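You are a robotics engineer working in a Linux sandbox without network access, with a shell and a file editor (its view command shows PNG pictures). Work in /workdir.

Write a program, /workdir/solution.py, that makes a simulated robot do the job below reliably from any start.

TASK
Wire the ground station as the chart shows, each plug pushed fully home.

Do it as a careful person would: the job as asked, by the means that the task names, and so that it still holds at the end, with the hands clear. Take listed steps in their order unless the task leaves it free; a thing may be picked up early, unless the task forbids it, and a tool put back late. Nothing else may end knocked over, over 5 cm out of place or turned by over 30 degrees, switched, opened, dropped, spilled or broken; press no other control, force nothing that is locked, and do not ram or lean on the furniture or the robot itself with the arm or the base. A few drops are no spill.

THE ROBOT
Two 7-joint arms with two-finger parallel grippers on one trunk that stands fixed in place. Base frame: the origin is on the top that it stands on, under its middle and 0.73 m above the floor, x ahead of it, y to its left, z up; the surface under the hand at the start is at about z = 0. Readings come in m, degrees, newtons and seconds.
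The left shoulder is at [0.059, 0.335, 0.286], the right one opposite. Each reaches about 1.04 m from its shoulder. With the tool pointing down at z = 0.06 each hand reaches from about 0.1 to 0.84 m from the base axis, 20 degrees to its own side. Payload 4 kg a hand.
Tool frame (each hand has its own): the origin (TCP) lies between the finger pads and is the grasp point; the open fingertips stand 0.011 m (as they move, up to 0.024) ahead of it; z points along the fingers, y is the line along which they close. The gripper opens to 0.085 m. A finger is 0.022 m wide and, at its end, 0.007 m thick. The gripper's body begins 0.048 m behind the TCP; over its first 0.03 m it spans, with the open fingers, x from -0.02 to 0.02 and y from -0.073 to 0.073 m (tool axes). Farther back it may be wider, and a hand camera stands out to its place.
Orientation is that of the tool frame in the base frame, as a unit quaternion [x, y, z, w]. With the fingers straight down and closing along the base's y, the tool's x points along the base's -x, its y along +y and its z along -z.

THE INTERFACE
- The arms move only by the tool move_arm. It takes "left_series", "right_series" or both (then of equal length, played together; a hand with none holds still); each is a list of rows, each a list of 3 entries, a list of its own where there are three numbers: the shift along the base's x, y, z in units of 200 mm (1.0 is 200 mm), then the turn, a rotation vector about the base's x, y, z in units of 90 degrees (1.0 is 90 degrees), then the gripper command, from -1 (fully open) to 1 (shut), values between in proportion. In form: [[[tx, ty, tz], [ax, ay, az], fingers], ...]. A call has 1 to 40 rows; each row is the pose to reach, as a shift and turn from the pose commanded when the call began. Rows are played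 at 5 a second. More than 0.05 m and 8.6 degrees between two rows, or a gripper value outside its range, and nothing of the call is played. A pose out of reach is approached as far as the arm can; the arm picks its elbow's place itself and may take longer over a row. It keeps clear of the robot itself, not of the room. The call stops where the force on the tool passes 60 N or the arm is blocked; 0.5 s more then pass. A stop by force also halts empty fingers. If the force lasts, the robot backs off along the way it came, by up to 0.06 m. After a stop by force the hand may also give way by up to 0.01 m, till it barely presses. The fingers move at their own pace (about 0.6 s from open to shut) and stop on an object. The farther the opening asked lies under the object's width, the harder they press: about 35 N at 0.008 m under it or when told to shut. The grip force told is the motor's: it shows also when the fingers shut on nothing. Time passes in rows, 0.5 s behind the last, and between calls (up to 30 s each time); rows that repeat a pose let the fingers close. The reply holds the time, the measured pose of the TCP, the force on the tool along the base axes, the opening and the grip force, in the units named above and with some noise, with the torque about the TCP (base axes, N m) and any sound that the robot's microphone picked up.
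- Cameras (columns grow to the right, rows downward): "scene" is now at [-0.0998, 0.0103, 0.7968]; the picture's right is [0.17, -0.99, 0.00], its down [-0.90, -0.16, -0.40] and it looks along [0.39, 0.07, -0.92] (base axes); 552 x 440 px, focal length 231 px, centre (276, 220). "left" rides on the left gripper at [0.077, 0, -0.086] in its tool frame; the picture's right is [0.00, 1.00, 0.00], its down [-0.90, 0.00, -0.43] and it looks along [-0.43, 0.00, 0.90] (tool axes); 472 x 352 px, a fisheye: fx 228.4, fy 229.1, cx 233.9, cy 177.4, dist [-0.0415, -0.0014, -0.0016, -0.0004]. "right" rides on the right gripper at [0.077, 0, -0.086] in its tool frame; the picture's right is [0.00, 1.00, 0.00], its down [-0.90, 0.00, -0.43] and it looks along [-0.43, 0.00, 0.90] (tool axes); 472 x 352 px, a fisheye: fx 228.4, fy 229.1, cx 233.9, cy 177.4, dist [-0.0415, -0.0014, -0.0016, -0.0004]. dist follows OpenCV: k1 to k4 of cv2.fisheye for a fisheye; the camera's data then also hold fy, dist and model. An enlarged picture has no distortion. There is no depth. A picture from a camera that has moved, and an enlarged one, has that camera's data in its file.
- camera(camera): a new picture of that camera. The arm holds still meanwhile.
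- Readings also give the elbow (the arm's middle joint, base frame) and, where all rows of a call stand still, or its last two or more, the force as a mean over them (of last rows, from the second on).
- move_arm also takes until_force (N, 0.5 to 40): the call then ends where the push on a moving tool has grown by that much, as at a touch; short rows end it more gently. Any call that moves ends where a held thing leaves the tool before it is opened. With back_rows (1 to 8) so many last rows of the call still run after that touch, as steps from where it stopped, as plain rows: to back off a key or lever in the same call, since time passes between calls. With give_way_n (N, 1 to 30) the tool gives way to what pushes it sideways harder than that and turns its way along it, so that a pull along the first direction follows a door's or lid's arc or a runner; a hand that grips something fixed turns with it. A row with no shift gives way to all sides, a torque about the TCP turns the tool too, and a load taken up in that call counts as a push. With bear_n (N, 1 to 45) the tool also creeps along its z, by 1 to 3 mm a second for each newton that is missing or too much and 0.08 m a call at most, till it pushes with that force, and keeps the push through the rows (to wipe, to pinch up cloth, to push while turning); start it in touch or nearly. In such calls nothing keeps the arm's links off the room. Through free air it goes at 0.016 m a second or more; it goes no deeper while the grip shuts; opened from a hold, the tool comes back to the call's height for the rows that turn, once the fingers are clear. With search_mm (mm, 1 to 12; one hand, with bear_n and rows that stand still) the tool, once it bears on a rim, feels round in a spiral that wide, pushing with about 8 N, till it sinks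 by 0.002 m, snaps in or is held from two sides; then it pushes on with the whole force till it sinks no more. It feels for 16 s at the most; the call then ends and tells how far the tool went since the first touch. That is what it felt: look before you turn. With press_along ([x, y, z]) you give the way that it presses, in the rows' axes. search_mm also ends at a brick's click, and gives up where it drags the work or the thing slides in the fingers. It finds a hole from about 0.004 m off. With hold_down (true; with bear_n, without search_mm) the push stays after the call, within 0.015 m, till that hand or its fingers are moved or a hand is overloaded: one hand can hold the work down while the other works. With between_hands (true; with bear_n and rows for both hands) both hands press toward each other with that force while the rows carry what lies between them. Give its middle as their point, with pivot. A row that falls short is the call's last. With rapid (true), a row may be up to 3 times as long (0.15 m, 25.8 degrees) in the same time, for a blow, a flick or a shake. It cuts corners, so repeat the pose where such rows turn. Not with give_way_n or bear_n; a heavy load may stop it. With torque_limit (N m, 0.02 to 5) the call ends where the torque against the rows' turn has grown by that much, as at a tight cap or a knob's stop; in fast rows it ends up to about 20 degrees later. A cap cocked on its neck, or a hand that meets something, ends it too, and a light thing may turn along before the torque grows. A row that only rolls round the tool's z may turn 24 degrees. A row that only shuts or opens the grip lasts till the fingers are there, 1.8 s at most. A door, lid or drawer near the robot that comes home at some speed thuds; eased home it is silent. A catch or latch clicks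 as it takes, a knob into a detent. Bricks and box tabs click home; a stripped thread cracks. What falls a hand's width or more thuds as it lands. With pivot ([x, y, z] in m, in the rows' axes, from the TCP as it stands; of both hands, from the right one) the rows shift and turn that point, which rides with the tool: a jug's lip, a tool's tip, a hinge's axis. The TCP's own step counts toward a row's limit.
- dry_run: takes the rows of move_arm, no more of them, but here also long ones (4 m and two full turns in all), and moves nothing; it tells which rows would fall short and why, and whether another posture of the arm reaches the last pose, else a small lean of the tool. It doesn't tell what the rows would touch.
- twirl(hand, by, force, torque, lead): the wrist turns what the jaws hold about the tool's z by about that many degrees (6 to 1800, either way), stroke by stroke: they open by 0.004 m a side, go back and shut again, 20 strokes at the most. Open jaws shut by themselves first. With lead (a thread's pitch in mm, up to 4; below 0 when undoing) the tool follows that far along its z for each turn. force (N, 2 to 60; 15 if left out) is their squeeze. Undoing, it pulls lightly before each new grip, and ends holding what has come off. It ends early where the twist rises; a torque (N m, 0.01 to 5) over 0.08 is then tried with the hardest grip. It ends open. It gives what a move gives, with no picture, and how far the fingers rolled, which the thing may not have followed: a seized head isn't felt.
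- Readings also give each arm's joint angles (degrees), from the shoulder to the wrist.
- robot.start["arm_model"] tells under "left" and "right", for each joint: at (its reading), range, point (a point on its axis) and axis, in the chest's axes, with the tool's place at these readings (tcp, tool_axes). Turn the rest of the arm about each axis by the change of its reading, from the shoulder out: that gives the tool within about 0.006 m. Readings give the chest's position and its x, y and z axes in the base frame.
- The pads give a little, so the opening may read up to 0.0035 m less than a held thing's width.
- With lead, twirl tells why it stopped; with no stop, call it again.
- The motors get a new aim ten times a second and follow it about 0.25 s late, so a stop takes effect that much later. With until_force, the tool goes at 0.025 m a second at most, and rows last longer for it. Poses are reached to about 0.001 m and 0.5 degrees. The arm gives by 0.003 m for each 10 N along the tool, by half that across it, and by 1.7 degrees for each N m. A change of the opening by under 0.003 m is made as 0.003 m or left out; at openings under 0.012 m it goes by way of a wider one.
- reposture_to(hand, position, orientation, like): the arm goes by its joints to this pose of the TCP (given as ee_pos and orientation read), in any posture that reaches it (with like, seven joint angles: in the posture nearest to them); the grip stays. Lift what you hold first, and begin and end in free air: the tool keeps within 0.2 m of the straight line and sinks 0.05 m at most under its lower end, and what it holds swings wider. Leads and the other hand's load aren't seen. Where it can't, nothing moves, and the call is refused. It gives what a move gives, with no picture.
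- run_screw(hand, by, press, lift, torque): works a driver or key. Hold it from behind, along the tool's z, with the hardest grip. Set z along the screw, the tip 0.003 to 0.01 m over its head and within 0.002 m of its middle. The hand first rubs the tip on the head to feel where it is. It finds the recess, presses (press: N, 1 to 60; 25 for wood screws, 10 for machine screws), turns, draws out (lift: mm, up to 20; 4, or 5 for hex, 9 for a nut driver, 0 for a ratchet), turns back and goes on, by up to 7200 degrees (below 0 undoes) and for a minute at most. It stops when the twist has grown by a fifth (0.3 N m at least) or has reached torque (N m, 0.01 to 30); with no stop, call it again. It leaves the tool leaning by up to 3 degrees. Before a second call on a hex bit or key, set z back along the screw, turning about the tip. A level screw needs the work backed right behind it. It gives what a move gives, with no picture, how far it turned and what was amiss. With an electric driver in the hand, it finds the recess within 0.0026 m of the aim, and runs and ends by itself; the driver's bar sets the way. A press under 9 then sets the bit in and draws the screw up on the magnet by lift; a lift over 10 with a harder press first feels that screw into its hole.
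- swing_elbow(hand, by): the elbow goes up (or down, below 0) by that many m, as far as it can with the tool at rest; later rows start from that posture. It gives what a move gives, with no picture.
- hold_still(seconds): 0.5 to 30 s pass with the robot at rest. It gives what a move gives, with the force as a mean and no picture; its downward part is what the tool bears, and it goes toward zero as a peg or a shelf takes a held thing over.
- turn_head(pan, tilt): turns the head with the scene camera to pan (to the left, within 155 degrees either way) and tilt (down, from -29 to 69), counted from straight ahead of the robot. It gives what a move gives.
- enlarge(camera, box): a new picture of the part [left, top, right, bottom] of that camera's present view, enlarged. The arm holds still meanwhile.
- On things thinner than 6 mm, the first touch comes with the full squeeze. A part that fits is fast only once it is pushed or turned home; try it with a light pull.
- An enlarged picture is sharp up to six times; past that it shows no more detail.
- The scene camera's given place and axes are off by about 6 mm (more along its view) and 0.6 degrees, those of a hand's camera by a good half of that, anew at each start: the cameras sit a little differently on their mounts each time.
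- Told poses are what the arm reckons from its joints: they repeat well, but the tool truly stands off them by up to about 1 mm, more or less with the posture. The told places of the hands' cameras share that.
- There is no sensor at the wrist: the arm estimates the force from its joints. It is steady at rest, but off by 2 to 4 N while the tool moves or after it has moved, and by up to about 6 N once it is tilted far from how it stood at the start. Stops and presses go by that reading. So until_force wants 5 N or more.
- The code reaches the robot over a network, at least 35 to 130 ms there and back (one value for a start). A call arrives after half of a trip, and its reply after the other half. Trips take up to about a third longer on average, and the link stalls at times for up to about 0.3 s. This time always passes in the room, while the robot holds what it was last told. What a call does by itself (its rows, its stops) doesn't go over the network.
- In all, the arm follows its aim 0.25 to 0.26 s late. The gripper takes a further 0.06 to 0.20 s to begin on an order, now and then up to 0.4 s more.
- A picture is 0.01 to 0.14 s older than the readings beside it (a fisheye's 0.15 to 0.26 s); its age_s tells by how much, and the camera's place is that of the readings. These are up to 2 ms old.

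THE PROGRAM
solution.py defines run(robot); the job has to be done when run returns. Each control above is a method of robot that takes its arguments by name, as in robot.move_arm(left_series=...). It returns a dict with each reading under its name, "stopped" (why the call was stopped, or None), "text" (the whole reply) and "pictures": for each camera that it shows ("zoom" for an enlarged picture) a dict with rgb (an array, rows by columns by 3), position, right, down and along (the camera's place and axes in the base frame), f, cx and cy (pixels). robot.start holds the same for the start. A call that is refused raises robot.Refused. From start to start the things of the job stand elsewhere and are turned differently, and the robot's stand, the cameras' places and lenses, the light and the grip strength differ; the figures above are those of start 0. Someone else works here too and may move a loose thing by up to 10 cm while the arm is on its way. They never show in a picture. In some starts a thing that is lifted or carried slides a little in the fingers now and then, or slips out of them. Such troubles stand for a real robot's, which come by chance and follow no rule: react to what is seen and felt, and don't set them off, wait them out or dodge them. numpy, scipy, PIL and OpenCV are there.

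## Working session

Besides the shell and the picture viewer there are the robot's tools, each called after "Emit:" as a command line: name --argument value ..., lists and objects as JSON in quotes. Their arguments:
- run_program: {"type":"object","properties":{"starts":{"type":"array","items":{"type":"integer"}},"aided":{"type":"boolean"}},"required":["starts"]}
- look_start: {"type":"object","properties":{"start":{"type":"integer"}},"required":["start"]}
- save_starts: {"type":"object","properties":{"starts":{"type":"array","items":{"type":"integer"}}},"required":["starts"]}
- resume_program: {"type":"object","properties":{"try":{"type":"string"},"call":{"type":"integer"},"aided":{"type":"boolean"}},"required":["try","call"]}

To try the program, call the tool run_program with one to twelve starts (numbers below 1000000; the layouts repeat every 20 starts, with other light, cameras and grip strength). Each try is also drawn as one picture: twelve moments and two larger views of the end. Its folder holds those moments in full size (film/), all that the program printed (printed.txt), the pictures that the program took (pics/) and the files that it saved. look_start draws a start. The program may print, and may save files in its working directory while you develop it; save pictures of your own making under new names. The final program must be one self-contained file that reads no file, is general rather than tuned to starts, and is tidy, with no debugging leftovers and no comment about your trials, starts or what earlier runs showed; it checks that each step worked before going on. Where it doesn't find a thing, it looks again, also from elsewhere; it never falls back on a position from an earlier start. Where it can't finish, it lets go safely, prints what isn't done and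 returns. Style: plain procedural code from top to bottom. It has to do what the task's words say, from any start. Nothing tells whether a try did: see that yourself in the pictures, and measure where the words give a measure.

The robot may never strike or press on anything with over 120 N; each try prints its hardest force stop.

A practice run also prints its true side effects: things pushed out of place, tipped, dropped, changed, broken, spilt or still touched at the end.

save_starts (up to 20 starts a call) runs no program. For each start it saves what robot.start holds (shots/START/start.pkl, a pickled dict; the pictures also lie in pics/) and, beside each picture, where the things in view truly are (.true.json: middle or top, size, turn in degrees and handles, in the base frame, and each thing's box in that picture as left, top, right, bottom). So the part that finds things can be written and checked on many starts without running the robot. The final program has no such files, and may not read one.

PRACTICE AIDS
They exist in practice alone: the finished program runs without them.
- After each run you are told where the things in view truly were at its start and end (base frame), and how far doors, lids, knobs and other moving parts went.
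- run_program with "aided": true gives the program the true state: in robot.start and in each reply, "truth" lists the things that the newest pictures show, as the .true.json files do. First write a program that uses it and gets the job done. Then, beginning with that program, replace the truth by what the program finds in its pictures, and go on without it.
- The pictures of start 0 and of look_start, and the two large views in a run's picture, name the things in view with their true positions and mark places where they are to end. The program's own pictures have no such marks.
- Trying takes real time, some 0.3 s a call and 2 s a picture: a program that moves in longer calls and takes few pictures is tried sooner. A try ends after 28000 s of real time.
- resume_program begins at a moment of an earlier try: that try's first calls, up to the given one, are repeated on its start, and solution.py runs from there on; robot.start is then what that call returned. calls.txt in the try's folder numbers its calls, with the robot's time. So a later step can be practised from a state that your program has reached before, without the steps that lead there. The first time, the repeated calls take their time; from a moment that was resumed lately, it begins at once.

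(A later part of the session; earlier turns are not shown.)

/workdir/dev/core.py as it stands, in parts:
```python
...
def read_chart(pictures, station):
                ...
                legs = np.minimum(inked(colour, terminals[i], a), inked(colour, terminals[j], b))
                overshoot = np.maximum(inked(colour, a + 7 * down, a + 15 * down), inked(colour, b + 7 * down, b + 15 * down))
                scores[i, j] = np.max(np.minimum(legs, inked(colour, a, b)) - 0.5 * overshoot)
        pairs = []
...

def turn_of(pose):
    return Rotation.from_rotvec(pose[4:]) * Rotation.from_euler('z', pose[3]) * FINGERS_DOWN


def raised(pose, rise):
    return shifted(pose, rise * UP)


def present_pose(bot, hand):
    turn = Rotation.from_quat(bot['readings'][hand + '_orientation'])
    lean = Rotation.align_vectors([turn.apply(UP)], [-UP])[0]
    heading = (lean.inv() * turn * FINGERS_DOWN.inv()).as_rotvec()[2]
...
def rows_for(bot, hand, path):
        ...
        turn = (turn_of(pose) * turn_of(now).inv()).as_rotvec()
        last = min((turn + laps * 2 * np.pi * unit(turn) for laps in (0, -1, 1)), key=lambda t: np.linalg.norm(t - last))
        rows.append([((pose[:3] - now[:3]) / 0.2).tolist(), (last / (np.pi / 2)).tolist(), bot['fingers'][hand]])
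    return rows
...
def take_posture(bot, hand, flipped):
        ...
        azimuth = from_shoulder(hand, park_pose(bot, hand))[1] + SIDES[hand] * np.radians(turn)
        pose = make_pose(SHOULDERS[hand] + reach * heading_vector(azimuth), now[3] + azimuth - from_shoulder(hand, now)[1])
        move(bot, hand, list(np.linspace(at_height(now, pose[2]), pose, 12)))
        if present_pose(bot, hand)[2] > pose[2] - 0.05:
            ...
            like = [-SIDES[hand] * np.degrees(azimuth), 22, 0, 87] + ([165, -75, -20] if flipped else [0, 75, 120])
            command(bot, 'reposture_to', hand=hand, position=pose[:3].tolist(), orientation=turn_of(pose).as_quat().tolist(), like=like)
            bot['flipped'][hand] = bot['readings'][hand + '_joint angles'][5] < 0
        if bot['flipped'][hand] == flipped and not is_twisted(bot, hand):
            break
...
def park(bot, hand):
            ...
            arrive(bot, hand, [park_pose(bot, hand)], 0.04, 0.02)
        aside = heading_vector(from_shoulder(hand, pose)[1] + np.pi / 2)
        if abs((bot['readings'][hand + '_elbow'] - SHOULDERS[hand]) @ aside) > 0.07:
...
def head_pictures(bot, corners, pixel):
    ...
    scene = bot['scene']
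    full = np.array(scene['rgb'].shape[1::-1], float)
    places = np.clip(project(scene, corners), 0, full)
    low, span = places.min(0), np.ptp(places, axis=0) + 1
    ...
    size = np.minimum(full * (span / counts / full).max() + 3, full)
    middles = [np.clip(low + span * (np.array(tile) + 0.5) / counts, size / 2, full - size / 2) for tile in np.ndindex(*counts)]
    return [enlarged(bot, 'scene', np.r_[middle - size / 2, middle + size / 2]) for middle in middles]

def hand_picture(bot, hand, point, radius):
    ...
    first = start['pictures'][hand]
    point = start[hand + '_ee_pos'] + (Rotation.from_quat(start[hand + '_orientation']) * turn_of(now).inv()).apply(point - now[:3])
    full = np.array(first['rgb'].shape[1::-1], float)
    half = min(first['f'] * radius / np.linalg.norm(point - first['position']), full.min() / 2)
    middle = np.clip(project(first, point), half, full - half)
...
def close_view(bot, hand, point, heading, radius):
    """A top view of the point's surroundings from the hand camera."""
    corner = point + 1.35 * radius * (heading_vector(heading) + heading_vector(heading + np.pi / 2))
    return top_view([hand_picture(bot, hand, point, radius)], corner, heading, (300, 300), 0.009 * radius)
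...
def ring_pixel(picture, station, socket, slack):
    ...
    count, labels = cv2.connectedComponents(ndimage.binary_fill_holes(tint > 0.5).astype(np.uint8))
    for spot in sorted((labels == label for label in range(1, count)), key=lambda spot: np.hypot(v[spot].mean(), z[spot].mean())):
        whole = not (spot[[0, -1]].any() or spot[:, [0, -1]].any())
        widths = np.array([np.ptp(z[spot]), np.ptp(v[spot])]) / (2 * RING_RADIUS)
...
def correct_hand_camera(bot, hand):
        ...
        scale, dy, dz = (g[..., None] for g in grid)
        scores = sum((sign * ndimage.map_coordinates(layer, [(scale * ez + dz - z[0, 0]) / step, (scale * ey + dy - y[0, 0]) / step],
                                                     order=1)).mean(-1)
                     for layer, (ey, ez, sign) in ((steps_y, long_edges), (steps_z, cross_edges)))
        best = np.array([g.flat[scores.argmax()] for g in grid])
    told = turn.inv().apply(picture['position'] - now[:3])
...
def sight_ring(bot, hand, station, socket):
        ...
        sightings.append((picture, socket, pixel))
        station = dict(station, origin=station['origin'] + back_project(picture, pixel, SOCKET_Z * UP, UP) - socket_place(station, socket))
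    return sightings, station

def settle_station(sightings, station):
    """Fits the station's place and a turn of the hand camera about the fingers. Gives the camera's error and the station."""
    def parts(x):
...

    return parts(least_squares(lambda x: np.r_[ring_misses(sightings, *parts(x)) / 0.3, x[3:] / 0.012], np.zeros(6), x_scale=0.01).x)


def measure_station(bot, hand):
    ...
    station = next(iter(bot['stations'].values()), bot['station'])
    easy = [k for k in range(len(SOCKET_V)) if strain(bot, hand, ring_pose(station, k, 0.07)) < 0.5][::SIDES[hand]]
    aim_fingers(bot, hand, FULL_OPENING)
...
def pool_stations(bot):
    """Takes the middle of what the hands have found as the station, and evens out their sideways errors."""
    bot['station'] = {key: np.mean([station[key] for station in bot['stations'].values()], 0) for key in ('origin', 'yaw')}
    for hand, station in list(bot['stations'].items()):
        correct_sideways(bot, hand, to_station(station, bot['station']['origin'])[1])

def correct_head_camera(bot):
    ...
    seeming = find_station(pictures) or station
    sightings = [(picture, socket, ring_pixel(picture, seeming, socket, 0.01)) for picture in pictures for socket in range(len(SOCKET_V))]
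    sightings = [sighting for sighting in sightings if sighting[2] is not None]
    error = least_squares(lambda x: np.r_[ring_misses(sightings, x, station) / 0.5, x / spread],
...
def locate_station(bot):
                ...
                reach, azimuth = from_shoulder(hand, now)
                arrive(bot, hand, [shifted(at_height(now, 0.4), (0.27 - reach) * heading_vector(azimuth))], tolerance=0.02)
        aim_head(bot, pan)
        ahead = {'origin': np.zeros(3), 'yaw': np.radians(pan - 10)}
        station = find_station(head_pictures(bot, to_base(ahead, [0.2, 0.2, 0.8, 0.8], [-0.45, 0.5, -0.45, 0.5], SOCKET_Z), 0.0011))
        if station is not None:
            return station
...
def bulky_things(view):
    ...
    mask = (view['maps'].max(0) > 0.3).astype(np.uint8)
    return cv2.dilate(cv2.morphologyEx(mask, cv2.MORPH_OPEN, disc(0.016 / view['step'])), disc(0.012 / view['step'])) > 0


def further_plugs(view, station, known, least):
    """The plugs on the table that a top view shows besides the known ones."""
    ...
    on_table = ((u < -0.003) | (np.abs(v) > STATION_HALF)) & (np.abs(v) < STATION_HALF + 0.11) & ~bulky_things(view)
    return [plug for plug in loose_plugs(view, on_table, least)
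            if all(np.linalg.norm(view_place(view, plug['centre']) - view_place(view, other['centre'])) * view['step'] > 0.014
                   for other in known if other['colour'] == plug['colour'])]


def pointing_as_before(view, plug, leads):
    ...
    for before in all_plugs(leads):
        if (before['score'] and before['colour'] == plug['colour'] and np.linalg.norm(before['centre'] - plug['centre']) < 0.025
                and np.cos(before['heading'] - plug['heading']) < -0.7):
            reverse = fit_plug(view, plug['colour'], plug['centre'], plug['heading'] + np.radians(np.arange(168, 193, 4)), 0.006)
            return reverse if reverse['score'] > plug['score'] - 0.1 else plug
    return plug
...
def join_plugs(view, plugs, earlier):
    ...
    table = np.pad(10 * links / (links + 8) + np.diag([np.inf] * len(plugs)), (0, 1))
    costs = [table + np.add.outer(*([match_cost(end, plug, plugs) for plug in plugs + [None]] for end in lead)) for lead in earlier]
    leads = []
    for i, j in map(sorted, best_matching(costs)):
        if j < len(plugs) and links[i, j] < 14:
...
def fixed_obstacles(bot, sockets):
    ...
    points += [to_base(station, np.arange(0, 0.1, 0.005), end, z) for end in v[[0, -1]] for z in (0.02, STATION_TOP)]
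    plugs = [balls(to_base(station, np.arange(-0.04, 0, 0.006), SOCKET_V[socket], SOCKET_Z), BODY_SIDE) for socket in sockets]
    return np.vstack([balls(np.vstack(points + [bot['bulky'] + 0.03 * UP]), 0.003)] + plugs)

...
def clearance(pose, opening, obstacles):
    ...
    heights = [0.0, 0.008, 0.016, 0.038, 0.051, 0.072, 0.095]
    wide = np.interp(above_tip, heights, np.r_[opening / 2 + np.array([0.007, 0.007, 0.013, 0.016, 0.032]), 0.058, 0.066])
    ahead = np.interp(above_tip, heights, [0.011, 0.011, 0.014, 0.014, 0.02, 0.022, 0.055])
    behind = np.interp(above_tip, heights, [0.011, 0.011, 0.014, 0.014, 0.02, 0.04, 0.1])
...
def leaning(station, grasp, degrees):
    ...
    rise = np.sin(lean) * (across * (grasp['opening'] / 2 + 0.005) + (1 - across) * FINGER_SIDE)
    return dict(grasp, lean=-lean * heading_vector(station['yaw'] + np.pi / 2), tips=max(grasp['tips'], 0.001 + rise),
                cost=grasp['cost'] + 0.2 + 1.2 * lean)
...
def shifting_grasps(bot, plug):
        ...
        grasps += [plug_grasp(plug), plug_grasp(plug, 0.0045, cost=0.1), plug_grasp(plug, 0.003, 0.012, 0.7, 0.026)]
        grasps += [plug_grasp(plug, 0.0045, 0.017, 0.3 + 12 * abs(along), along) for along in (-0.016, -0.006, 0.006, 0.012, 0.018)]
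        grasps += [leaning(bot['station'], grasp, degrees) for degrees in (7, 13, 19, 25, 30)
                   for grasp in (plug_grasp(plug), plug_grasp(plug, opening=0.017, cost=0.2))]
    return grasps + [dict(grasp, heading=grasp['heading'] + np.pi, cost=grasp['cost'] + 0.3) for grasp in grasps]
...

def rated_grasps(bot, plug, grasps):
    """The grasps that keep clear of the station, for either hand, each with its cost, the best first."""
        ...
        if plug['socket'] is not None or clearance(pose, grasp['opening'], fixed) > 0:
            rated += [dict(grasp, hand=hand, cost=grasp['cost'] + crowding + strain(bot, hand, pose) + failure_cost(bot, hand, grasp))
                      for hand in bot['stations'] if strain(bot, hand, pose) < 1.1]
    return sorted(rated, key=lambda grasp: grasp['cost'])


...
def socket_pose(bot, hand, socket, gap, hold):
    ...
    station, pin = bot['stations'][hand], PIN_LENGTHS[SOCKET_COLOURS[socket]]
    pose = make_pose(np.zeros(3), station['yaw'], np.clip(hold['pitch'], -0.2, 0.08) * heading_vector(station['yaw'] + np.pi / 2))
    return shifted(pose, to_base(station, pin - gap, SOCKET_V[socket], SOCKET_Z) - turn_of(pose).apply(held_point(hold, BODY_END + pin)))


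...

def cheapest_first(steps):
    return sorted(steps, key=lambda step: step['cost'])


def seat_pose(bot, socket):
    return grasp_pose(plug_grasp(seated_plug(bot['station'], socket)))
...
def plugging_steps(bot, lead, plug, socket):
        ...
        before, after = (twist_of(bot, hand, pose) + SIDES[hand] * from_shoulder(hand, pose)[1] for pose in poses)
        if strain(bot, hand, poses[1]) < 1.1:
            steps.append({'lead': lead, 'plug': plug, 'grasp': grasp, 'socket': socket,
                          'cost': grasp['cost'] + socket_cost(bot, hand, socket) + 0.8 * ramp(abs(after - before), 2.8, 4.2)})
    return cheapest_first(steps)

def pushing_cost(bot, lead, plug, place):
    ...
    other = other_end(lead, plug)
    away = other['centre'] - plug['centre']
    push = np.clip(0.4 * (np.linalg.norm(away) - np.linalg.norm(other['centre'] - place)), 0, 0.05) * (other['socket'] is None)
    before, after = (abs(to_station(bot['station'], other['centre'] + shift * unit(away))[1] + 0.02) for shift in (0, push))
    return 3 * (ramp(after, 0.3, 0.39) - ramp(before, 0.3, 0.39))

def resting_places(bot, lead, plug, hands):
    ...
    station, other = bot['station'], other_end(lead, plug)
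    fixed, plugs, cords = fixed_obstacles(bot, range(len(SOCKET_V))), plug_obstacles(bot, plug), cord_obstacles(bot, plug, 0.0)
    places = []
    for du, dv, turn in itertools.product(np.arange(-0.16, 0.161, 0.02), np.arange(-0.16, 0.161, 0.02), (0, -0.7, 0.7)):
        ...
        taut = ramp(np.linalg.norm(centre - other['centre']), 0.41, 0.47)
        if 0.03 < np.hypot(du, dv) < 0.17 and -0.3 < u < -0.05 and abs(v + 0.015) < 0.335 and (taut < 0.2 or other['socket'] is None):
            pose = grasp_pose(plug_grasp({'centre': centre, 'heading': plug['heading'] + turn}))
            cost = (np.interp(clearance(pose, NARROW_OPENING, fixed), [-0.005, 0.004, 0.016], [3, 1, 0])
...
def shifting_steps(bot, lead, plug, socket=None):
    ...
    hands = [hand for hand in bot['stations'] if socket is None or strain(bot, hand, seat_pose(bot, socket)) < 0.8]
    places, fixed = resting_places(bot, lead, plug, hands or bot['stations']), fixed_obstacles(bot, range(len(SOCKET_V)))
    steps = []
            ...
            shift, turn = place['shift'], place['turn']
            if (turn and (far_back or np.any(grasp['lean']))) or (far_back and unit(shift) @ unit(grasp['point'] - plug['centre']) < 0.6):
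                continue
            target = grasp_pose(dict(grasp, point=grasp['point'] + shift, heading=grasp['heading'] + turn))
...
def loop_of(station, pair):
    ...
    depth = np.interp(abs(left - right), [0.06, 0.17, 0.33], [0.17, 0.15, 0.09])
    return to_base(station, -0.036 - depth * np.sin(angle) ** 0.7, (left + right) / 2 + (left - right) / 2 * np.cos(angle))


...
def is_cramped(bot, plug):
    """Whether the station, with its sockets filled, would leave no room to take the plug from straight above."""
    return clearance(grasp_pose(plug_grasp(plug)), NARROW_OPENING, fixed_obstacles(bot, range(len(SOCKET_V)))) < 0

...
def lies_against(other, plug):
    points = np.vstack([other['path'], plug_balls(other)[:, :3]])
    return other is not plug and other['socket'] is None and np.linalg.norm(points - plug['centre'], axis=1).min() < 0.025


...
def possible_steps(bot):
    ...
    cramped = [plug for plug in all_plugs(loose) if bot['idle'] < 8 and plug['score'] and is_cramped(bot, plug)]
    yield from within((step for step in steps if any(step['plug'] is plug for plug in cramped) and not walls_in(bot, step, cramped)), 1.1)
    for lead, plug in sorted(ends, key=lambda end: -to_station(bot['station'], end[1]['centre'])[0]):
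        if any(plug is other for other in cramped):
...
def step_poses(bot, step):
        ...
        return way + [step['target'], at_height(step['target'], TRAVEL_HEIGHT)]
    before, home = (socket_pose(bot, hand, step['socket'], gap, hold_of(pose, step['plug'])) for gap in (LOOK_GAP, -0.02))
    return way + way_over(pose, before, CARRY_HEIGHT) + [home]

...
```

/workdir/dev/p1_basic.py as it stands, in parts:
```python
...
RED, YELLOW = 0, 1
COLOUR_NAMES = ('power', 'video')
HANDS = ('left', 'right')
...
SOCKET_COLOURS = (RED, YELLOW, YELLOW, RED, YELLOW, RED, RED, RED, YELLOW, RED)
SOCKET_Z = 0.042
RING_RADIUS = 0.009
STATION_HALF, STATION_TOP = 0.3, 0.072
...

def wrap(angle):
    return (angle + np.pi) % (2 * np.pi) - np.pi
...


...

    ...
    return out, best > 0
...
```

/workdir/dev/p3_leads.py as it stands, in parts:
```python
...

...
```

```bash
cd /workdir && python dev/build.py && cp dev/core.py dev/core_before.py && mkdir -p dev/bak && cp dev/p[0-9]_*.py dev/bak/ && cd dev && python - <<'E'
from ed import *
edit('p1_basic.py',
("""    return station['origin'] + u * heading_vector(station['yaw']) + v * heading_vector(station['yaw'] + np.pi / 2) + z * UP
""", """    return station['origin'] + u * heading_vector(station['yaw']) + v * left_of(station['yaw']) + z * UP
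"""),
("""def wrap(angle):""", """def left_of(angle):
    return heading_vector(angle + np.pi / 2)


def wrap(angle):"""),
("""        height, width = picture['rgb'].shape[:2]
        inset = np.minimum(np.minimum(px[..., 0], width - 1 - px[..., 0]), np.minimum(px[..., 1], height - 1 - px[..., 1]))
        take = inset > best
        out[take] = cv2.remap(picture['rgb'].astype(np.float32), px[..., 0], px[..., 1], cv2.INTER_LINEAR)[take]
""", """        inset = np.minimum(px, picture_size(picture) - 1 - px).min(-1)
        better = inset > best
        out[better] = cv2.remap(picture['rgb'].astype(np.float32), px[..., 0], px[..., 1], cv2.INTER_LINEAR)[better]
"""),
("""def project(picture, points):""", """def picture_size(picture):
    return np.array(picture['rgb'].shape[1::-1], np.float32)


def project(picture, points):"""),
("""SOCKET_Z = 0.042
""", """SOCKETS = range(len(SOCKET_V))
SOCKET_Z = 0.042
"""))
edit('p2_chart.py',
("""                overshoot = np.maximum(inked(colour, a + 7 * down, a + 15 * down), inked(colour, b + 7 * down, b + 15 * down))
""", """                overshoot = np.maximum(*(inked(colour, corner + 7 * down, corner + 15 * down) for corner in (a, b)))
"""))
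edit('p3_leads.py',
("""    return ndimage.map_coordinates(layer, [place[..., 0].ravel(), place[..., 1].ravel()], order=1).reshape(place.shape[:-1])
""", """    return ndimage.map_coordinates(layer, place.reshape(-1, 2).T, order=1).reshape(place.shape[:-1])
"""),
("""weights = (0.75 * body / body.sum() + 0.1 * cord / cord.sum() - 0.3 * boot / boot.sum() - 0.45 * rim / rim.sum())""",
 """weights = 0.75 * body / body.sum() + 0.1 * cord / cord.sum() - 0.3 * boot / boot.sum() - 0.45 * rim / rim.sum()"""),
("""        thickness = cv2.GaussianBlur(cv2.distanceTransform(mask, cv2.DIST_L2, 5), (0, 0), 0.002 / view['step']) * view['step']
""", """        thickness = cv2.distanceTransform(mask, cv2.DIST_L2, 5) * view['step']
        thickness = cv2.GaussianBlur(thickness, (0, 0), 0.002 / view['step'])
"""),
("""fit_plug(view, colour, centre, np.radians(np.arange(0, 360, 15)), 0.009)""", """fit_plug(view, colour, centre, np.radians(np.arange(0, 360, 15)), 0.009)"""),
("""                plug = fit_plug(view, colour, plug['centre'], plug['heading'] + np.radians(np.arange(-10, 11, 2)), 0.003)
""", """                plug = refit_plug(view, plug, np.arange(-10, 11, 2), 0.003)
"""),
("""def loose_plugs(view, allowed, least=0.5):""", """def refit_plug(view, plug, turns, slack):
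    \"\"\"The best match within slack of a known plug, turned by one of those angles in degrees.\"\"\"
    return fit_plug(view, plug['colour'], plug['centre'], plug['heading'] + np.radians(turns), slack)


def loose_plugs(view, allowed, least):"""),
("""    own, covering = view['maps'][plug['colour']], view['maps'][1 - plug['colour']]
    layer = np.maximum(np.minimum(1.15 * cv2.GaussianBlur(own, (0, 0), 1.0), 1), 0.6 * np.maximum(covering, ~view['seen']))
""", """    own, hidden = view['maps'][plug['colour']], np.maximum(view['maps'][1 - plug['colour']], ~view['seen'])
    layer = np.maximum(np.minimum(1.15 * cv2.GaussianBlur(own, (0, 0), 1.0), 1), 0.6 * hidden)
"""),
("""        point = last + np.sqrt(step ** 2 - rise ** 2) * np.stack([np.cos(angle), np.sin(angle), 0 * angle], -1) + rise * UP
""", """        ahead = np.stack([np.cos(angle), np.sin(angle), 0 * angle], -1)
        point = last + np.sqrt(step ** 2 - rise ** 2) * ahead + rise * UP
"""),
("heading_vector(yaw + np.pi / 2)", "left_of(yaw)"))
edit('p4_motion.py',
("""        last = min((turn + laps * 2 * np.pi * unit(turn) for laps in (0, -1, 1)), key=lambda t: np.linalg.norm(t - last))
""", """        same_turns = turn + 2 * np.pi * np.outer([0, -1, 1], unit(turn))
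        last = same_turns[np.linalg.norm(same_turns - last, axis=1).argmin()]
"""),
("""        pose = make_pose(SHOULDERS[hand] + reach * heading_vector(azimuth), now[3] + azimuth - from_shoulder(hand, now)[1])
""", """        heading = now[3] + azimuth - from_shoulder(hand, now)[1]
        pose = make_pose(SHOULDERS[hand] + reach * heading_vector(azimuth), heading)
"""),
("""            command(bot, 'reposture_to', hand=hand, position=pose[:3].tolist(), orientation=turn_of(pose).as_quat().tolist(), like=like)
""", """            command(bot, 'reposture_to', hand=hand, position=pose[:3].tolist(),
                    orientation=turn_of(pose).as_quat().tolist(), like=like)
"""),
("heading_vector(from_shoulder(hand, pose)[1] + np.pi / 2)", "left_of(from_shoulder(hand, pose)[1])"),
("""def turn_of(pose):
    return Rotation.from_rotvec(pose[4:]) * Rotation.from_euler('z', pose[3]) * FINGERS_DOWN


def raised(pose, rise):
    return shifted(pose, rise * UP)
""", """def raised(pose, rise):
    return shifted(pose, rise * UP)


def turn_of(pose):
    return Rotation.from_rotvec(pose[4:]) * Rotation.from_euler('z', pose[3]) * FINGERS_DOWN
"""))
edit('p5_cameras.py',
("""    full = np.array(scene['rgb'].shape[1::-1], float)
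""", """    full = picture_size(scene)
"""),
("""    middles = [np.clip(low + span * (np.array(tile) + 0.5) / counts, size / 2, full - size / 2) for tile in np.ndindex(*counts)]
""", """    tiles = np.array(list(np.ndindex(*counts)))
    middles = np.clip(low + span * (tiles + 0.5) / counts, size / 2, full - size / 2)
"""),
("""    point = start[hand + '_ee_pos'] + (Rotation.from_quat(start[hand + '_orientation']) * turn_of(now).inv()).apply(point - now[:3])
    full = np.array(first['rgb'].shape[1::-1], float)
""", """    turn_back = Rotation.from_quat(start[hand + '_orientation']) * turn_of(now).inv()
    point, full = start[hand + '_ee_pos'] + turn_back.apply(point - now[:3]), picture_size(first)
"""),
("heading_vector(heading + np.pi / 2)", "left_of(heading)"),
("""    for spot in sorted((labels == label for label in range(1, count)), key=lambda spot: np.hypot(v[spot].mean(), z[spot].mean())):
""", """    spots = [labels == label for label in range(1, count)]
    for spot in sorted(spots, key=lambda spot: np.hypot(v[spot].mean(), z[spot].mean())):
"""),
("""        scores = sum((sign * ndimage.map_coordinates(layer, [(scale * ez + dz - z[0, 0]) / step, (scale * ey + dy - y[0, 0]) / step],
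                                                     order=1)).mean(-1)
                     for layer, (ey, ez, sign) in ((steps_y, long_edges), (steps_z, cross_edges)))
""", """        scores = 0
        for layer, (edge_y, edge_z, sign) in ((steps_y, long_edges), (steps_z, cross_edges)):
            places = [(scale * edge_z + dz - z[0, 0]) / step, (scale * edge_y + dy - y[0, 0]) / step]
            scores = scores + (sign * ndimage.map_coordinates(layer, places, order=1)).mean(-1)
"""),
("""        station = dict(station, origin=station['origin'] + back_project(picture, pixel, SOCKET_Z * UP, UP) - socket_place(station, socket))
""", """        miss = back_project(picture, pixel, SOCKET_Z * UP, UP) - socket_place(station, socket)
        station = dict(station, origin=station['origin'] + miss)
"""),
("""Fits the station's place and a turn of the hand camera about the fingers. Gives the camera's error and the station.""",
 """Fits a turn of the hand camera about the fingers and the station's place. Gives that error and the station."""),
("""    return parts(least_squares(lambda x: np.r_[ring_misses(sightings, *parts(x)) / 0.3, x[3:] / 0.012], np.zeros(6), x_scale=0.01).x)
""", """    def misfit(x):
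        return np.r_[ring_misses(sightings, *parts(x)) / 0.3, x[3:] / 0.012]

    return parts(least_squares(misfit, np.zeros(6), x_scale=0.01).x)
"""),
("""    bot['station'] = {key: np.mean([station[key] for station in bot['stations'].values()], 0) for key in ('origin', 'yaw')}
    for hand, station in list(bot['stations'].items()):
""", """    found = dict(bot['stations'])
    bot['station'] = {key: np.mean([station[key] for station in found.values()], 0) for key in ('origin', 'yaw')}
    for hand, station in found.items():
"""),
("""    sightings = [(picture, socket, ring_pixel(picture, seeming, socket, 0.01)) for picture in pictures for socket in range(len(SOCKET_V))]
""", """    sightings = [(picture, k, ring_pixel(picture, seeming, k, 0.01)) for picture in pictures for k in SOCKETS]
"""),
("""                arrive(bot, hand, [shifted(at_height(now, 0.4), (0.27 - reach) * heading_vector(azimuth))], tolerance=0.02)
""", """                drawn_up = shifted(at_height(now, 0.4), (0.27 - reach) * heading_vector(azimuth))
                arrive(bot, hand, [drawn_up], tolerance=0.02)
"""),
("""        station = find_station(head_pictures(bot, to_base(ahead, [0.2, 0.2, 0.8, 0.8], [-0.45, 0.5, -0.45, 0.5], SOCKET_Z), 0.0011))
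""", """        corners = to_base(ahead, [0.2, 0.2, 0.8, 0.8], [-0.45, 0.5, -0.45, 0.5], SOCKET_Z)
        station = find_station(head_pictures(bot, corners, 0.0011))
"""),
("for k in range(len(SOCKET_V)) if strain", "for k in SOCKETS if strain"))
edit('p6_survey.py',
("""    return cv2.dilate(cv2.morphologyEx(mask, cv2.MORPH_OPEN, disc(0.016 / view['step'])), disc(0.012 / view['step'])) > 0
""", """    wide = cv2.morphologyEx(mask, cv2.MORPH_OPEN, disc(0.016 / view['step']))
    return cv2.dilate(wide, disc(0.012 / view['step'])) > 0
"""),
("""    return [plug for plug in loose_plugs(view, on_table, least)
            if all(np.linalg.norm(view_place(view, plug['centre']) - view_place(view, other['centre'])) * view['step'] > 0.014
                   for other in known if other['colour'] == plug['colour'])]
""", """    return [plug for plug in loose_plugs(view, on_table, least) if not any(seem_one(view, plug, k) for k in known)]
"""),
("""def further_plugs(""", """def seem_one(view, plug, other):
    apart = np.linalg.norm(view_place(view, plug['centre']) - view_place(view, other['centre'])) * view['step']
    return plug['colour'] == other['colour'] and apart <= 0.014


def further_plugs("""),
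("""        if (before['score'] and before['colour'] == plug['colour'] and np.linalg.norm(before['centre'] - plug['centre']) < 0.025
                and np.cos(before['heading'] - plug['heading']) < -0.7):
            reverse = fit_plug(view, plug['colour'], plug['centre'], plug['heading'] + np.radians(np.arange(168, 193, 4)), 0.006)
""", """        same = before['colour'] == plug['colour'] and np.linalg.norm(before['centre'] - plug['centre']) < 0.025
        if same and before['score'] and np.cos(before['heading'] - plug['heading']) < -0.7:
            reverse = refit_plug(view, plug, np.arange(168, 193, 4), 0.006)
"""),
("""    costs = [table + np.add.outer(*([match_cost(end, plug, plugs) for plug in plugs + [None]] for end in lead)) for lead in earlier]
""", """    costs = [table + np.add.outer(*([match_cost(end, plug, plugs) for plug in plugs + [None]] for end in lead))
             for lead in earlier]
"""))
edit('p7_plan.py',
("""    plugs = [balls(to_base(station, np.arange(-0.04, 0, 0.006), SOCKET_V[socket], SOCKET_Z), BODY_SIDE) for socket in sockets]
""", """    plugs = [balls(to_base(station, np.arange(-0.04, 0, 0.006), SOCKET_V[k], SOCKET_Z), BODY_SIDE) for k in sockets]
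"""),
("""    wide = np.interp(above_tip, heights, np.r_[opening / 2 + np.array([0.007, 0.007, 0.013, 0.016, 0.032]), 0.058, 0.066])
""", """    fingers = opening / 2 + np.array([0.007, 0.007, 0.013, 0.016, 0.032])
    wide = np.interp(above_tip, heights, np.r_[fingers, 0.058, 0.066])
"""),
("""        grasps += [plug_grasp(plug, 0.0045, 0.017, 0.3 + 12 * abs(along), along) for along in (-0.016, -0.006, 0.006, 0.012, 0.018)]
""", """        grasps += [plug_grasp(plug, 0.0045, 0.017, 0.3 + 12 * abs(along), along)
                   for along in (-0.016, -0.006, 0.006, 0.012, 0.018)]
"""),
("""            rated += [dict(grasp, hand=hand, cost=grasp['cost'] + crowding + strain(bot, hand, pose) + failure_cost(bot, hand, grasp))
                      for hand in bot['stations'] if strain(bot, hand, pose) < 1.1]
    return sorted(rated, key=lambda grasp: grasp['cost'])
""", """            for hand in bot['stations']:
                cost = grasp['cost'] + crowding + strain(bot, hand, pose) + failure_cost(bot, hand, grasp)
                if strain(bot, hand, pose) < 1.1:
                    rated.append(dict(grasp, hand=hand, cost=cost))
    return cheapest_first(rated)
"""),
("""def cheapest_first(steps):
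    return sorted(steps, key=lambda step: step['cost'])


""", ""),
("""def rated_grasps(""", """def cheapest_first(options):
    return sorted(options, key=lambda option: option['cost'])


def rated_grasps("""),
("""    pose = make_pose(np.zeros(3), station['yaw'], np.clip(hold['pitch'], -0.2, 0.08) * heading_vector(station['yaw'] + np.pi / 2))
    return shifted(pose, to_base(station, pin - gap, SOCKET_V[socket], SOCKET_Z) - turn_of(pose).apply(held_point(hold, BODY_END + pin)))
""", """    pose = make_pose(np.zeros(3), station['yaw'], np.clip(hold['pitch'], -0.2, 0.08) * left_of(station['yaw']))
    tip = turn_of(pose).apply(held_point(hold, BODY_END + pin))
    return shifted(pose, to_base(station, pin - gap, SOCKET_V[socket], SOCKET_Z) - tip)
"""),
("lean=-lean * heading_vector(station['yaw'] + np.pi / 2)", "lean=-lean * left_of(station['yaw'])"),
("""        if strain(bot, hand, poses[1]) < 1.1:
            steps.append({'lead': lead, 'plug': plug, 'grasp': grasp, 'socket': socket,
                          'cost': grasp['cost'] + socket_cost(bot, hand, socket) + 0.8 * ramp(abs(after - before), 2.8, 4.2)})
""", """        cost = grasp['cost'] + socket_cost(bot, hand, socket) + 0.8 * ramp(abs(after - before), 2.8, 4.2)
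        if strain(bot, hand, poses[1]) < 1.1:
            steps.append({'lead': lead, 'plug': plug, 'grasp': grasp, 'socket': socket, 'cost': cost})
"""),
("""    away = other['centre'] - plug['centre']
    push = np.clip(0.4 * (np.linalg.norm(away) - np.linalg.norm(other['centre'] - place)), 0, 0.05) * (other['socket'] is None)
    before, after = (abs(to_station(bot['station'], other['centre'] + shift * unit(away))[1] + 0.02) for shift in (0, push))
""", """    if other['socket'] is not None:
        return 0.0
    away = other['centre'] - plug['centre']
    push = np.clip(0.4 * (np.linalg.norm(away) - np.linalg.norm(other['centre'] - place)), 0, 0.05)
    before, after = abs(to_station(bot['station'], other['centre'] + np.outer([0, push], unit(away)))[:, 1] + 0.02)
"""),
("""    fixed, plugs, cords = fixed_obstacles(bot, range(len(SOCKET_V))), plug_obstacles(bot, plug), cord_obstacles(bot, plug, 0.0)
""", """    fixed, plugs, cords = fixed_obstacles(bot, SOCKETS), plug_obstacles(bot, plug), cord_obstacles(bot, plug, 0.0)
"""),
("""        if 0.03 < np.hypot(du, dv) < 0.17 and -0.3 < u < -0.05 and abs(v + 0.015) < 0.335 and (taut < 0.2 or other['socket'] is None):
""", """        in_view = -0.3 < u < -0.05 and abs(v + 0.015) < 0.335
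        if 0.03 < np.hypot(du, dv) < 0.17 and in_view and (taut < 0.2 or other['socket'] is None):
"""),
("hands or bot['stations']), fixed_obstacles(bot, range(len(SOCKET_V)))", "hands or bot['stations']), fixed_obstacles(bot, SOCKETS)"),
("""            if (turn and (far_back or np.any(grasp['lean']))) or (far_back and unit(shift) @ unit(grasp['point'] - plug['centre']) < 0.6):
""", """            pulls = unit(shift) @ unit(grasp['point'] - plug['centre']) >= 0.6
            if (turn and (far_back or np.any(grasp['lean']))) or (far_back and not pulls):
"""),
("""    return to_base(station, -0.036 - depth * np.sin(angle) ** 0.7, (left + right) / 2 + (left - right) / 2 * np.cos(angle))
""", """    u, v = -0.036 - depth * np.sin(angle) ** 0.7, (left + right) / 2 + (left - right) / 2 * np.cos(angle)
    return to_base(station, u, v)
"""),
("""    points = np.vstack([other['path'], plug_balls(other)[:, :3]])
    return other is not plug and other['socket'] is None and np.linalg.norm(points - plug['centre'], axis=1).min() < 0.025
""", """    distances = np.linalg.norm(np.vstack([other['path'], plug_balls(other)[:, :3]]) - plug['centre'], axis=1)
    return other is not plug and other['socket'] is None and distances.min() < 0.025
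"""),
("NARROW_OPENING, fixed_obstacles(bot, range(len(SOCKET_V)))) < 0", "NARROW_OPENING, fixed_obstacles(bot, SOCKETS)) < 0"),
("""    yield from within((step for step in steps if any(step['plug'] is plug for plug in cramped) and not walls_in(bot, step, cramped)), 1.1)
""", """    urgent = [step for step in steps if any(step['plug'] is plug for plug in cramped)]
    yield from within((step for step in urgent if not walls_in(bot, step, cramped)), 1.1)
"""),
("""    before, home = (socket_pose(bot, hand, step['socket'], gap, hold_of(pose, step['plug'])) for gap in (LOOK_GAP, -0.02))
""", """    hold = hold_of(pose, step['plug'])
    before, home = (socket_pose(bot, hand, step['socket'], gap, hold) for gap in (LOOK_GAP, -0.02))
"""))
edit('p8_act.py',
("""The plug as the hand camera finds it near its expected place, or None. One on the table may clearly point the other way.""",
 """The plug as the hand camera finds it near its expected place, or None. A loose one may point the other way."""),
("""    seen, reverse = (fit_plug(view, plug['colour'], plug['centre'], plug['heading'] + np.radians(np.arange(-12, 13, 4) + turn), 0.01)
                     for turn in (0, 180))
""", """    seen, reverse = (refit_plug(view, plug, np.arange(-12, 13, 4) + turn, 0.01) for turn in (0, 180))
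"""),
("""fit_plug(view, plug['colour'], seen['centre'], seen['heading'] + np.radians(np.arange(-6, 6.1, 1)), 0.005)""", """refit_plug(view, seen, np.arange(-6, 7), 0.005)"""),
("""Looks with a hand that hovers over a socket whether its plug is fully home, and notes it. Gives the plug, if any.""",
 """Notes whether the hand over a socket sees its plug fully home. Gives a list with the plug, if there is one."""),
("""    poses = [at_height(make_pose(point + 0.04 * heading_vector(angle), angle), 0.17) for angle in np.radians(np.arange(0, 360, 45))]
""", """    angles = np.radians(np.arange(0, 360, 45))
    poses = [at_height(make_pose(point + 0.04 * heading_vector(angle), angle), 0.17) for angle in angles]
"""),
("""    return [] if hand is None else further_plugs(close_view(bot, hand, point, present_pose(bot, hand)[3], 0.1), station, known, 0.55)
""", """    if hand is None:
        return []
    return further_plugs(close_view(bot, hand, point, present_pose(bot, hand)[3], 0.1), station, known, 0.55)
"""),
("""    corners = to_base(station, [0.05, 0.05, -0.38, -0.38], [0.42, -0.46, 0.42, -0.46])
    view = top_view(head_pictures(bot, corners, 0.0009), to_base(station, 0.1, 0.44, 0.004), station['yaw'], (520, 940), 0.001)
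""", """    pictures = head_pictures(bot, to_base(station, [0.05, 0.05, -0.38, -0.38], [0.42, -0.46, 0.42, -0.46]), 0.0009)
    view = top_view(pictures, to_base(station, 0.1, 0.44, 0.004), station['yaw'], (520, 940), 0.001)
"""),
("""    slide, pitch = (grid.ravel() for grid in np.meshgrid(np.arange(-0.008, 0.008, 0.0001), np.radians(np.arange(-30, 30.1, 0.5))))
""", """    grid = np.meshgrid(np.arange(-0.008, 0.008, 0.0001), np.radians(np.arange(-30, 30.1, 0.5)))
    slide, pitch = np.reshape(grid, (2, -1))
"""),
("""    if not arrive(bot, hand, way_over(present_pose(bot, hand), raised(grasp_pose(grasp), HOVER))) or not sight_grasp(bot, step):
""", """    way = way_over(present_pose(bot, hand), raised(grasp_pose(grasp), HOVER))
    if not (arrive(bot, hand, way) and sight_grasp(bot, step)):
"""),
("heading_vector(grasp['heading'] + np.pi / 2)", "left_of(grasp['heading'])"))
edit('p9_main.py',
("""        print(f'Not done: the {COLOUR_NAMES[SOCKET_COLOURS[a]]} lead between sockets {a + 1} and {b + 1} from the left.')
""", """        kind = LEAD_KINDS[SOCKET_COLOURS[a]]
        print(f'Not done: the {kind} lead between sockets {a + 1} and {b + 1} from the left.')
"""), ("for socket in range(len(SOCKET_V)):", "for socket in SOCKETS:"))
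edit('p1_basic.py', ("COLOUR_NAMES", "LEAD_KINDS"))
E
cd /workdir && python dev/build.py && python dev/lint.py; grep -n "np.pi / 2\|range(len(SOCKET_V))" dev/core.py | cut -c1-170; cat dev/t8.py | head -60
```

```text
unused top ['run']
1676 lines; {120: 0, 125: 0, 130: 0, 135: 0, 140: 0}
36:SOCKETS = range(len(SOCKET_V))
59:    return heading_vector(angle + np.pi / 2)
79:    return np.stack([shift @ heading_vector(station['yaw'] + turn)[:2] for turn in (0, np.pi / 2)], -1)
165:    return {'origin': np.append(origin, 0.0), 'yaw': np.arctan2(left[1], left[0]) - np.pi / 2}
363:    return 0.003 + (plug['centre'][2] - 0.003) * np.cos(np.pi / 2 * np.minimum(distance / 0.13, 1)) ** 2
456:    sideways, inward = (pose[4:] @ heading_vector(azimuth + turn) for turn in (0, np.pi / 2))
494:        rows.append([((pose[:3] - now[:3]) / 0.2).tolist(), (last / (np.pi / 2)).tolist(), bot['fingers'][hand]])
1426:        return abs(turn) < np.pi / 2
"""offline planner check on the survey pictures or on stored looks"""
import sys, glob, pickle, time; sys.path.insert(0,'/workdir/dev')
from core import *
import t1
def make_bot(pics, st, leads=None, flipped=None, home=()):
    view = top_view(pics, to_base(st, 0.1, 0.44, 0.004), st['yaw'], (520, 940), 0.001)
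    if leads is None:
        plugs = seated_plugs(view, st); plugs += further_plugs(view, st, plugs, 0.45)
        leads = sort_into_leads(view, plugs, [])
    bot = {'station': st, 'stations': {h: st for h in HANDS}, 'leads': leads, 'view': view, 'home': set(home), 'failed': [], 'missed': [], 'idle': 0,
           'bulky': view['points'][::8, ::8][bulky_things(view)[::8, ::8]], 'pairs': [(0,6),(1,2),(3,7),(4,8),(5,9)], 'flipped': dict.fromkeys(HANDS, False)}
    for h in HANDS:
        poses = [make_pose(to_base(st, -0.04, v), st['yaw']) for v in SOCKET_V]
        bot['flipped'][h] = min(twist_of(bot, h, p, 0.0) for p in poses) < 0
    return bot
def tag(bot, p):
    uv = to_station(bot['station'], p['centre'])
    return 'RY'[p['colour']] + ('S%d' % p['socket'] if p['socket'] is not None else '(%d,%d,%d;%.2f)' % (*(uv * 1000), np.degrees(wrap(p['heading'] - bot['station']['yaw'])), p['score']))
def show(bot, s):
    G = s['grasp']
    return '%s %s t%.1f o%.0f L%.0f %s%d gc%.2f -> %s c%.2f' % (tag(bot, s['plug']), G['hand'][0], G['tips'] * 1000, G['opening'] * 1000, np.degrees(np.linalg.norm(G['lean'])), G['part'], round(G['along'] * 1000), G['cost'],
            s['socket'] if s['socket'] is not None else (to_station(bot['station'], s['target'][:3]) * 1000).round(), s['cost'])
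if __name__ == '__main__':
    if sys.argv[1] == 'survey':
        for s in map(int, sys.argv[2:]):
            pics = t1.load(s, 'table'); bot = make_bot(pics, find_station(pics))
            t = time.time(); first = next(possible_steps(bot))
            print(s, len(bot['leads']), show(bot, first), '%.1fs' % (time.time() - t), flush=True)
            for lead in bot['leads']:
                for p in lead:
                    if p['score'] and is_cramped(bot, p):
                        st = shifting_steps(bot, lead, p)
                        print('    cramped', show(bot, st[0]) if st else tag(bot, p) + ' NONE', flush=True)
    else:
        for f in sys.argv[1:]:
            d = pickle.load(open(f, 'rb')); bot = make_bot(d['pictures'], d['station'], d['leads'], home=d['home'])
            t = time.time()
            for k, s in zip(range(6), possible_steps(bot)): print(f[-12:-9], show(bot, s), '%.1fs' % (time.time() - t), flush=True)
```

```bash
cd /workdir && python dev/build.py dev && python dev/lint.py && wc -l solution.py && ls runs | tail -5 && cat dev/t8.py | head -60
```

```text
unused top ['run']
1676 lines; {120: 0, 125: 0, 130: 0, 135: 0, 140: 0}
1680 solution.py
022_start121
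023_start156
024_start121
025_start156
026_start121
"""offline planner check on the survey pictures or on stored looks"""
import sys, glob, pickle, time; sys.path.insert(0,'/workdir/dev')
from core import *
import t1
def make_bot(pics, st, leads=None, flipped=None, home=()):
    view = top_view(pics, to_base(st, 0.1, 0.44, 0.004), st['yaw'], (520, 940), 0.001)
    if leads is None:
        plugs = seated_plugs(view, st); plugs += further_plugs(view, st, plugs, 0.45)
        leads = sort_into_leads(view, plugs, [])
    bot = {'station': st, 'stations': {h: st for h in HANDS}, 'leads': leads, 'view': view, 'home': set(home), 'failed': [], 'missed': [], 'idle': 0,
           'bulky': view['points'][::8, ::8][bulky_things(view)[::8, ::8]], 'pairs': [(0,6),(1,2),(3,7),(4,8),(5,9)], 'flipped': dict.fromkeys(HANDS, False)}
    for h in HANDS:
        poses = [make_pose(to_base(st, -0.04, v), st['yaw']) for v in SOCKET_V]
        bot['flipped'][h] = min(twist_of(bot, h, p, 0.0) for p in poses) < 0
    return bot
def tag(bot, p):
    uv = to_station(bot['station'], p['centre'])
    return 'RY'[p['colour']] + ('S%d' % p['socket'] if p['socket'] is not None else '(%d,%d,%d;%.2f)' % (*(uv * 1000), np.degrees(wrap(p['heading'] - bot['station']['yaw'])), p['score']))
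def show(bot, s):
    G = s['grasp']
    return '%s %s t%.1f o%.0f L%.0f %s%d gc%.2f -> %s c%.2f' % (tag(bot, s['plug']), G['hand'][0], G['tips'] * 1000, G['opening'] * 1000, np.degrees(np.linalg.norm(G['lean'])), G['part'], round(G['along'] * 1000), G['cost'],
            s['socket'] if s['socket'] is not None else (to_station(bot['station'], s['target'][:3]) * 1000).round(), s['cost'])
if __name__ == '__main__':
    if sys.argv[1] == 'survey':
        for s in map(int, sys.argv[2:]):
            pics = t1.load(s, 'table'); bot = make_bot(pics, find_station(pics))
            t = time.time(); first = next(possible_steps(bot))
            print(s, len(bot['leads']), show(bot, first), '%.1fs' % (time.time() - t), flush=True)
            for lead in bot['leads']:
                for p in lead:
                    if p['score'] and is_cramped(bot, p):
                        st = shifting_steps(bot, lead, p)
                        print('    cramped', show(bot, st[0]) if st else tag(bot, p) + ' NONE', flush=True)
    else:
        for f in sys.argv[1:]:
            d = pickle.load(open(f, 'rb')); bot = make_bot(d['pictures'], d['station'], d['leads'], home=d['home'])
            t = time.time()
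            for k, s in zip(range(6), possible_steps(bot)): print(f[-12:-9], show(bot, s), '%.1fs' % (time.time() - t), flush=True)
```

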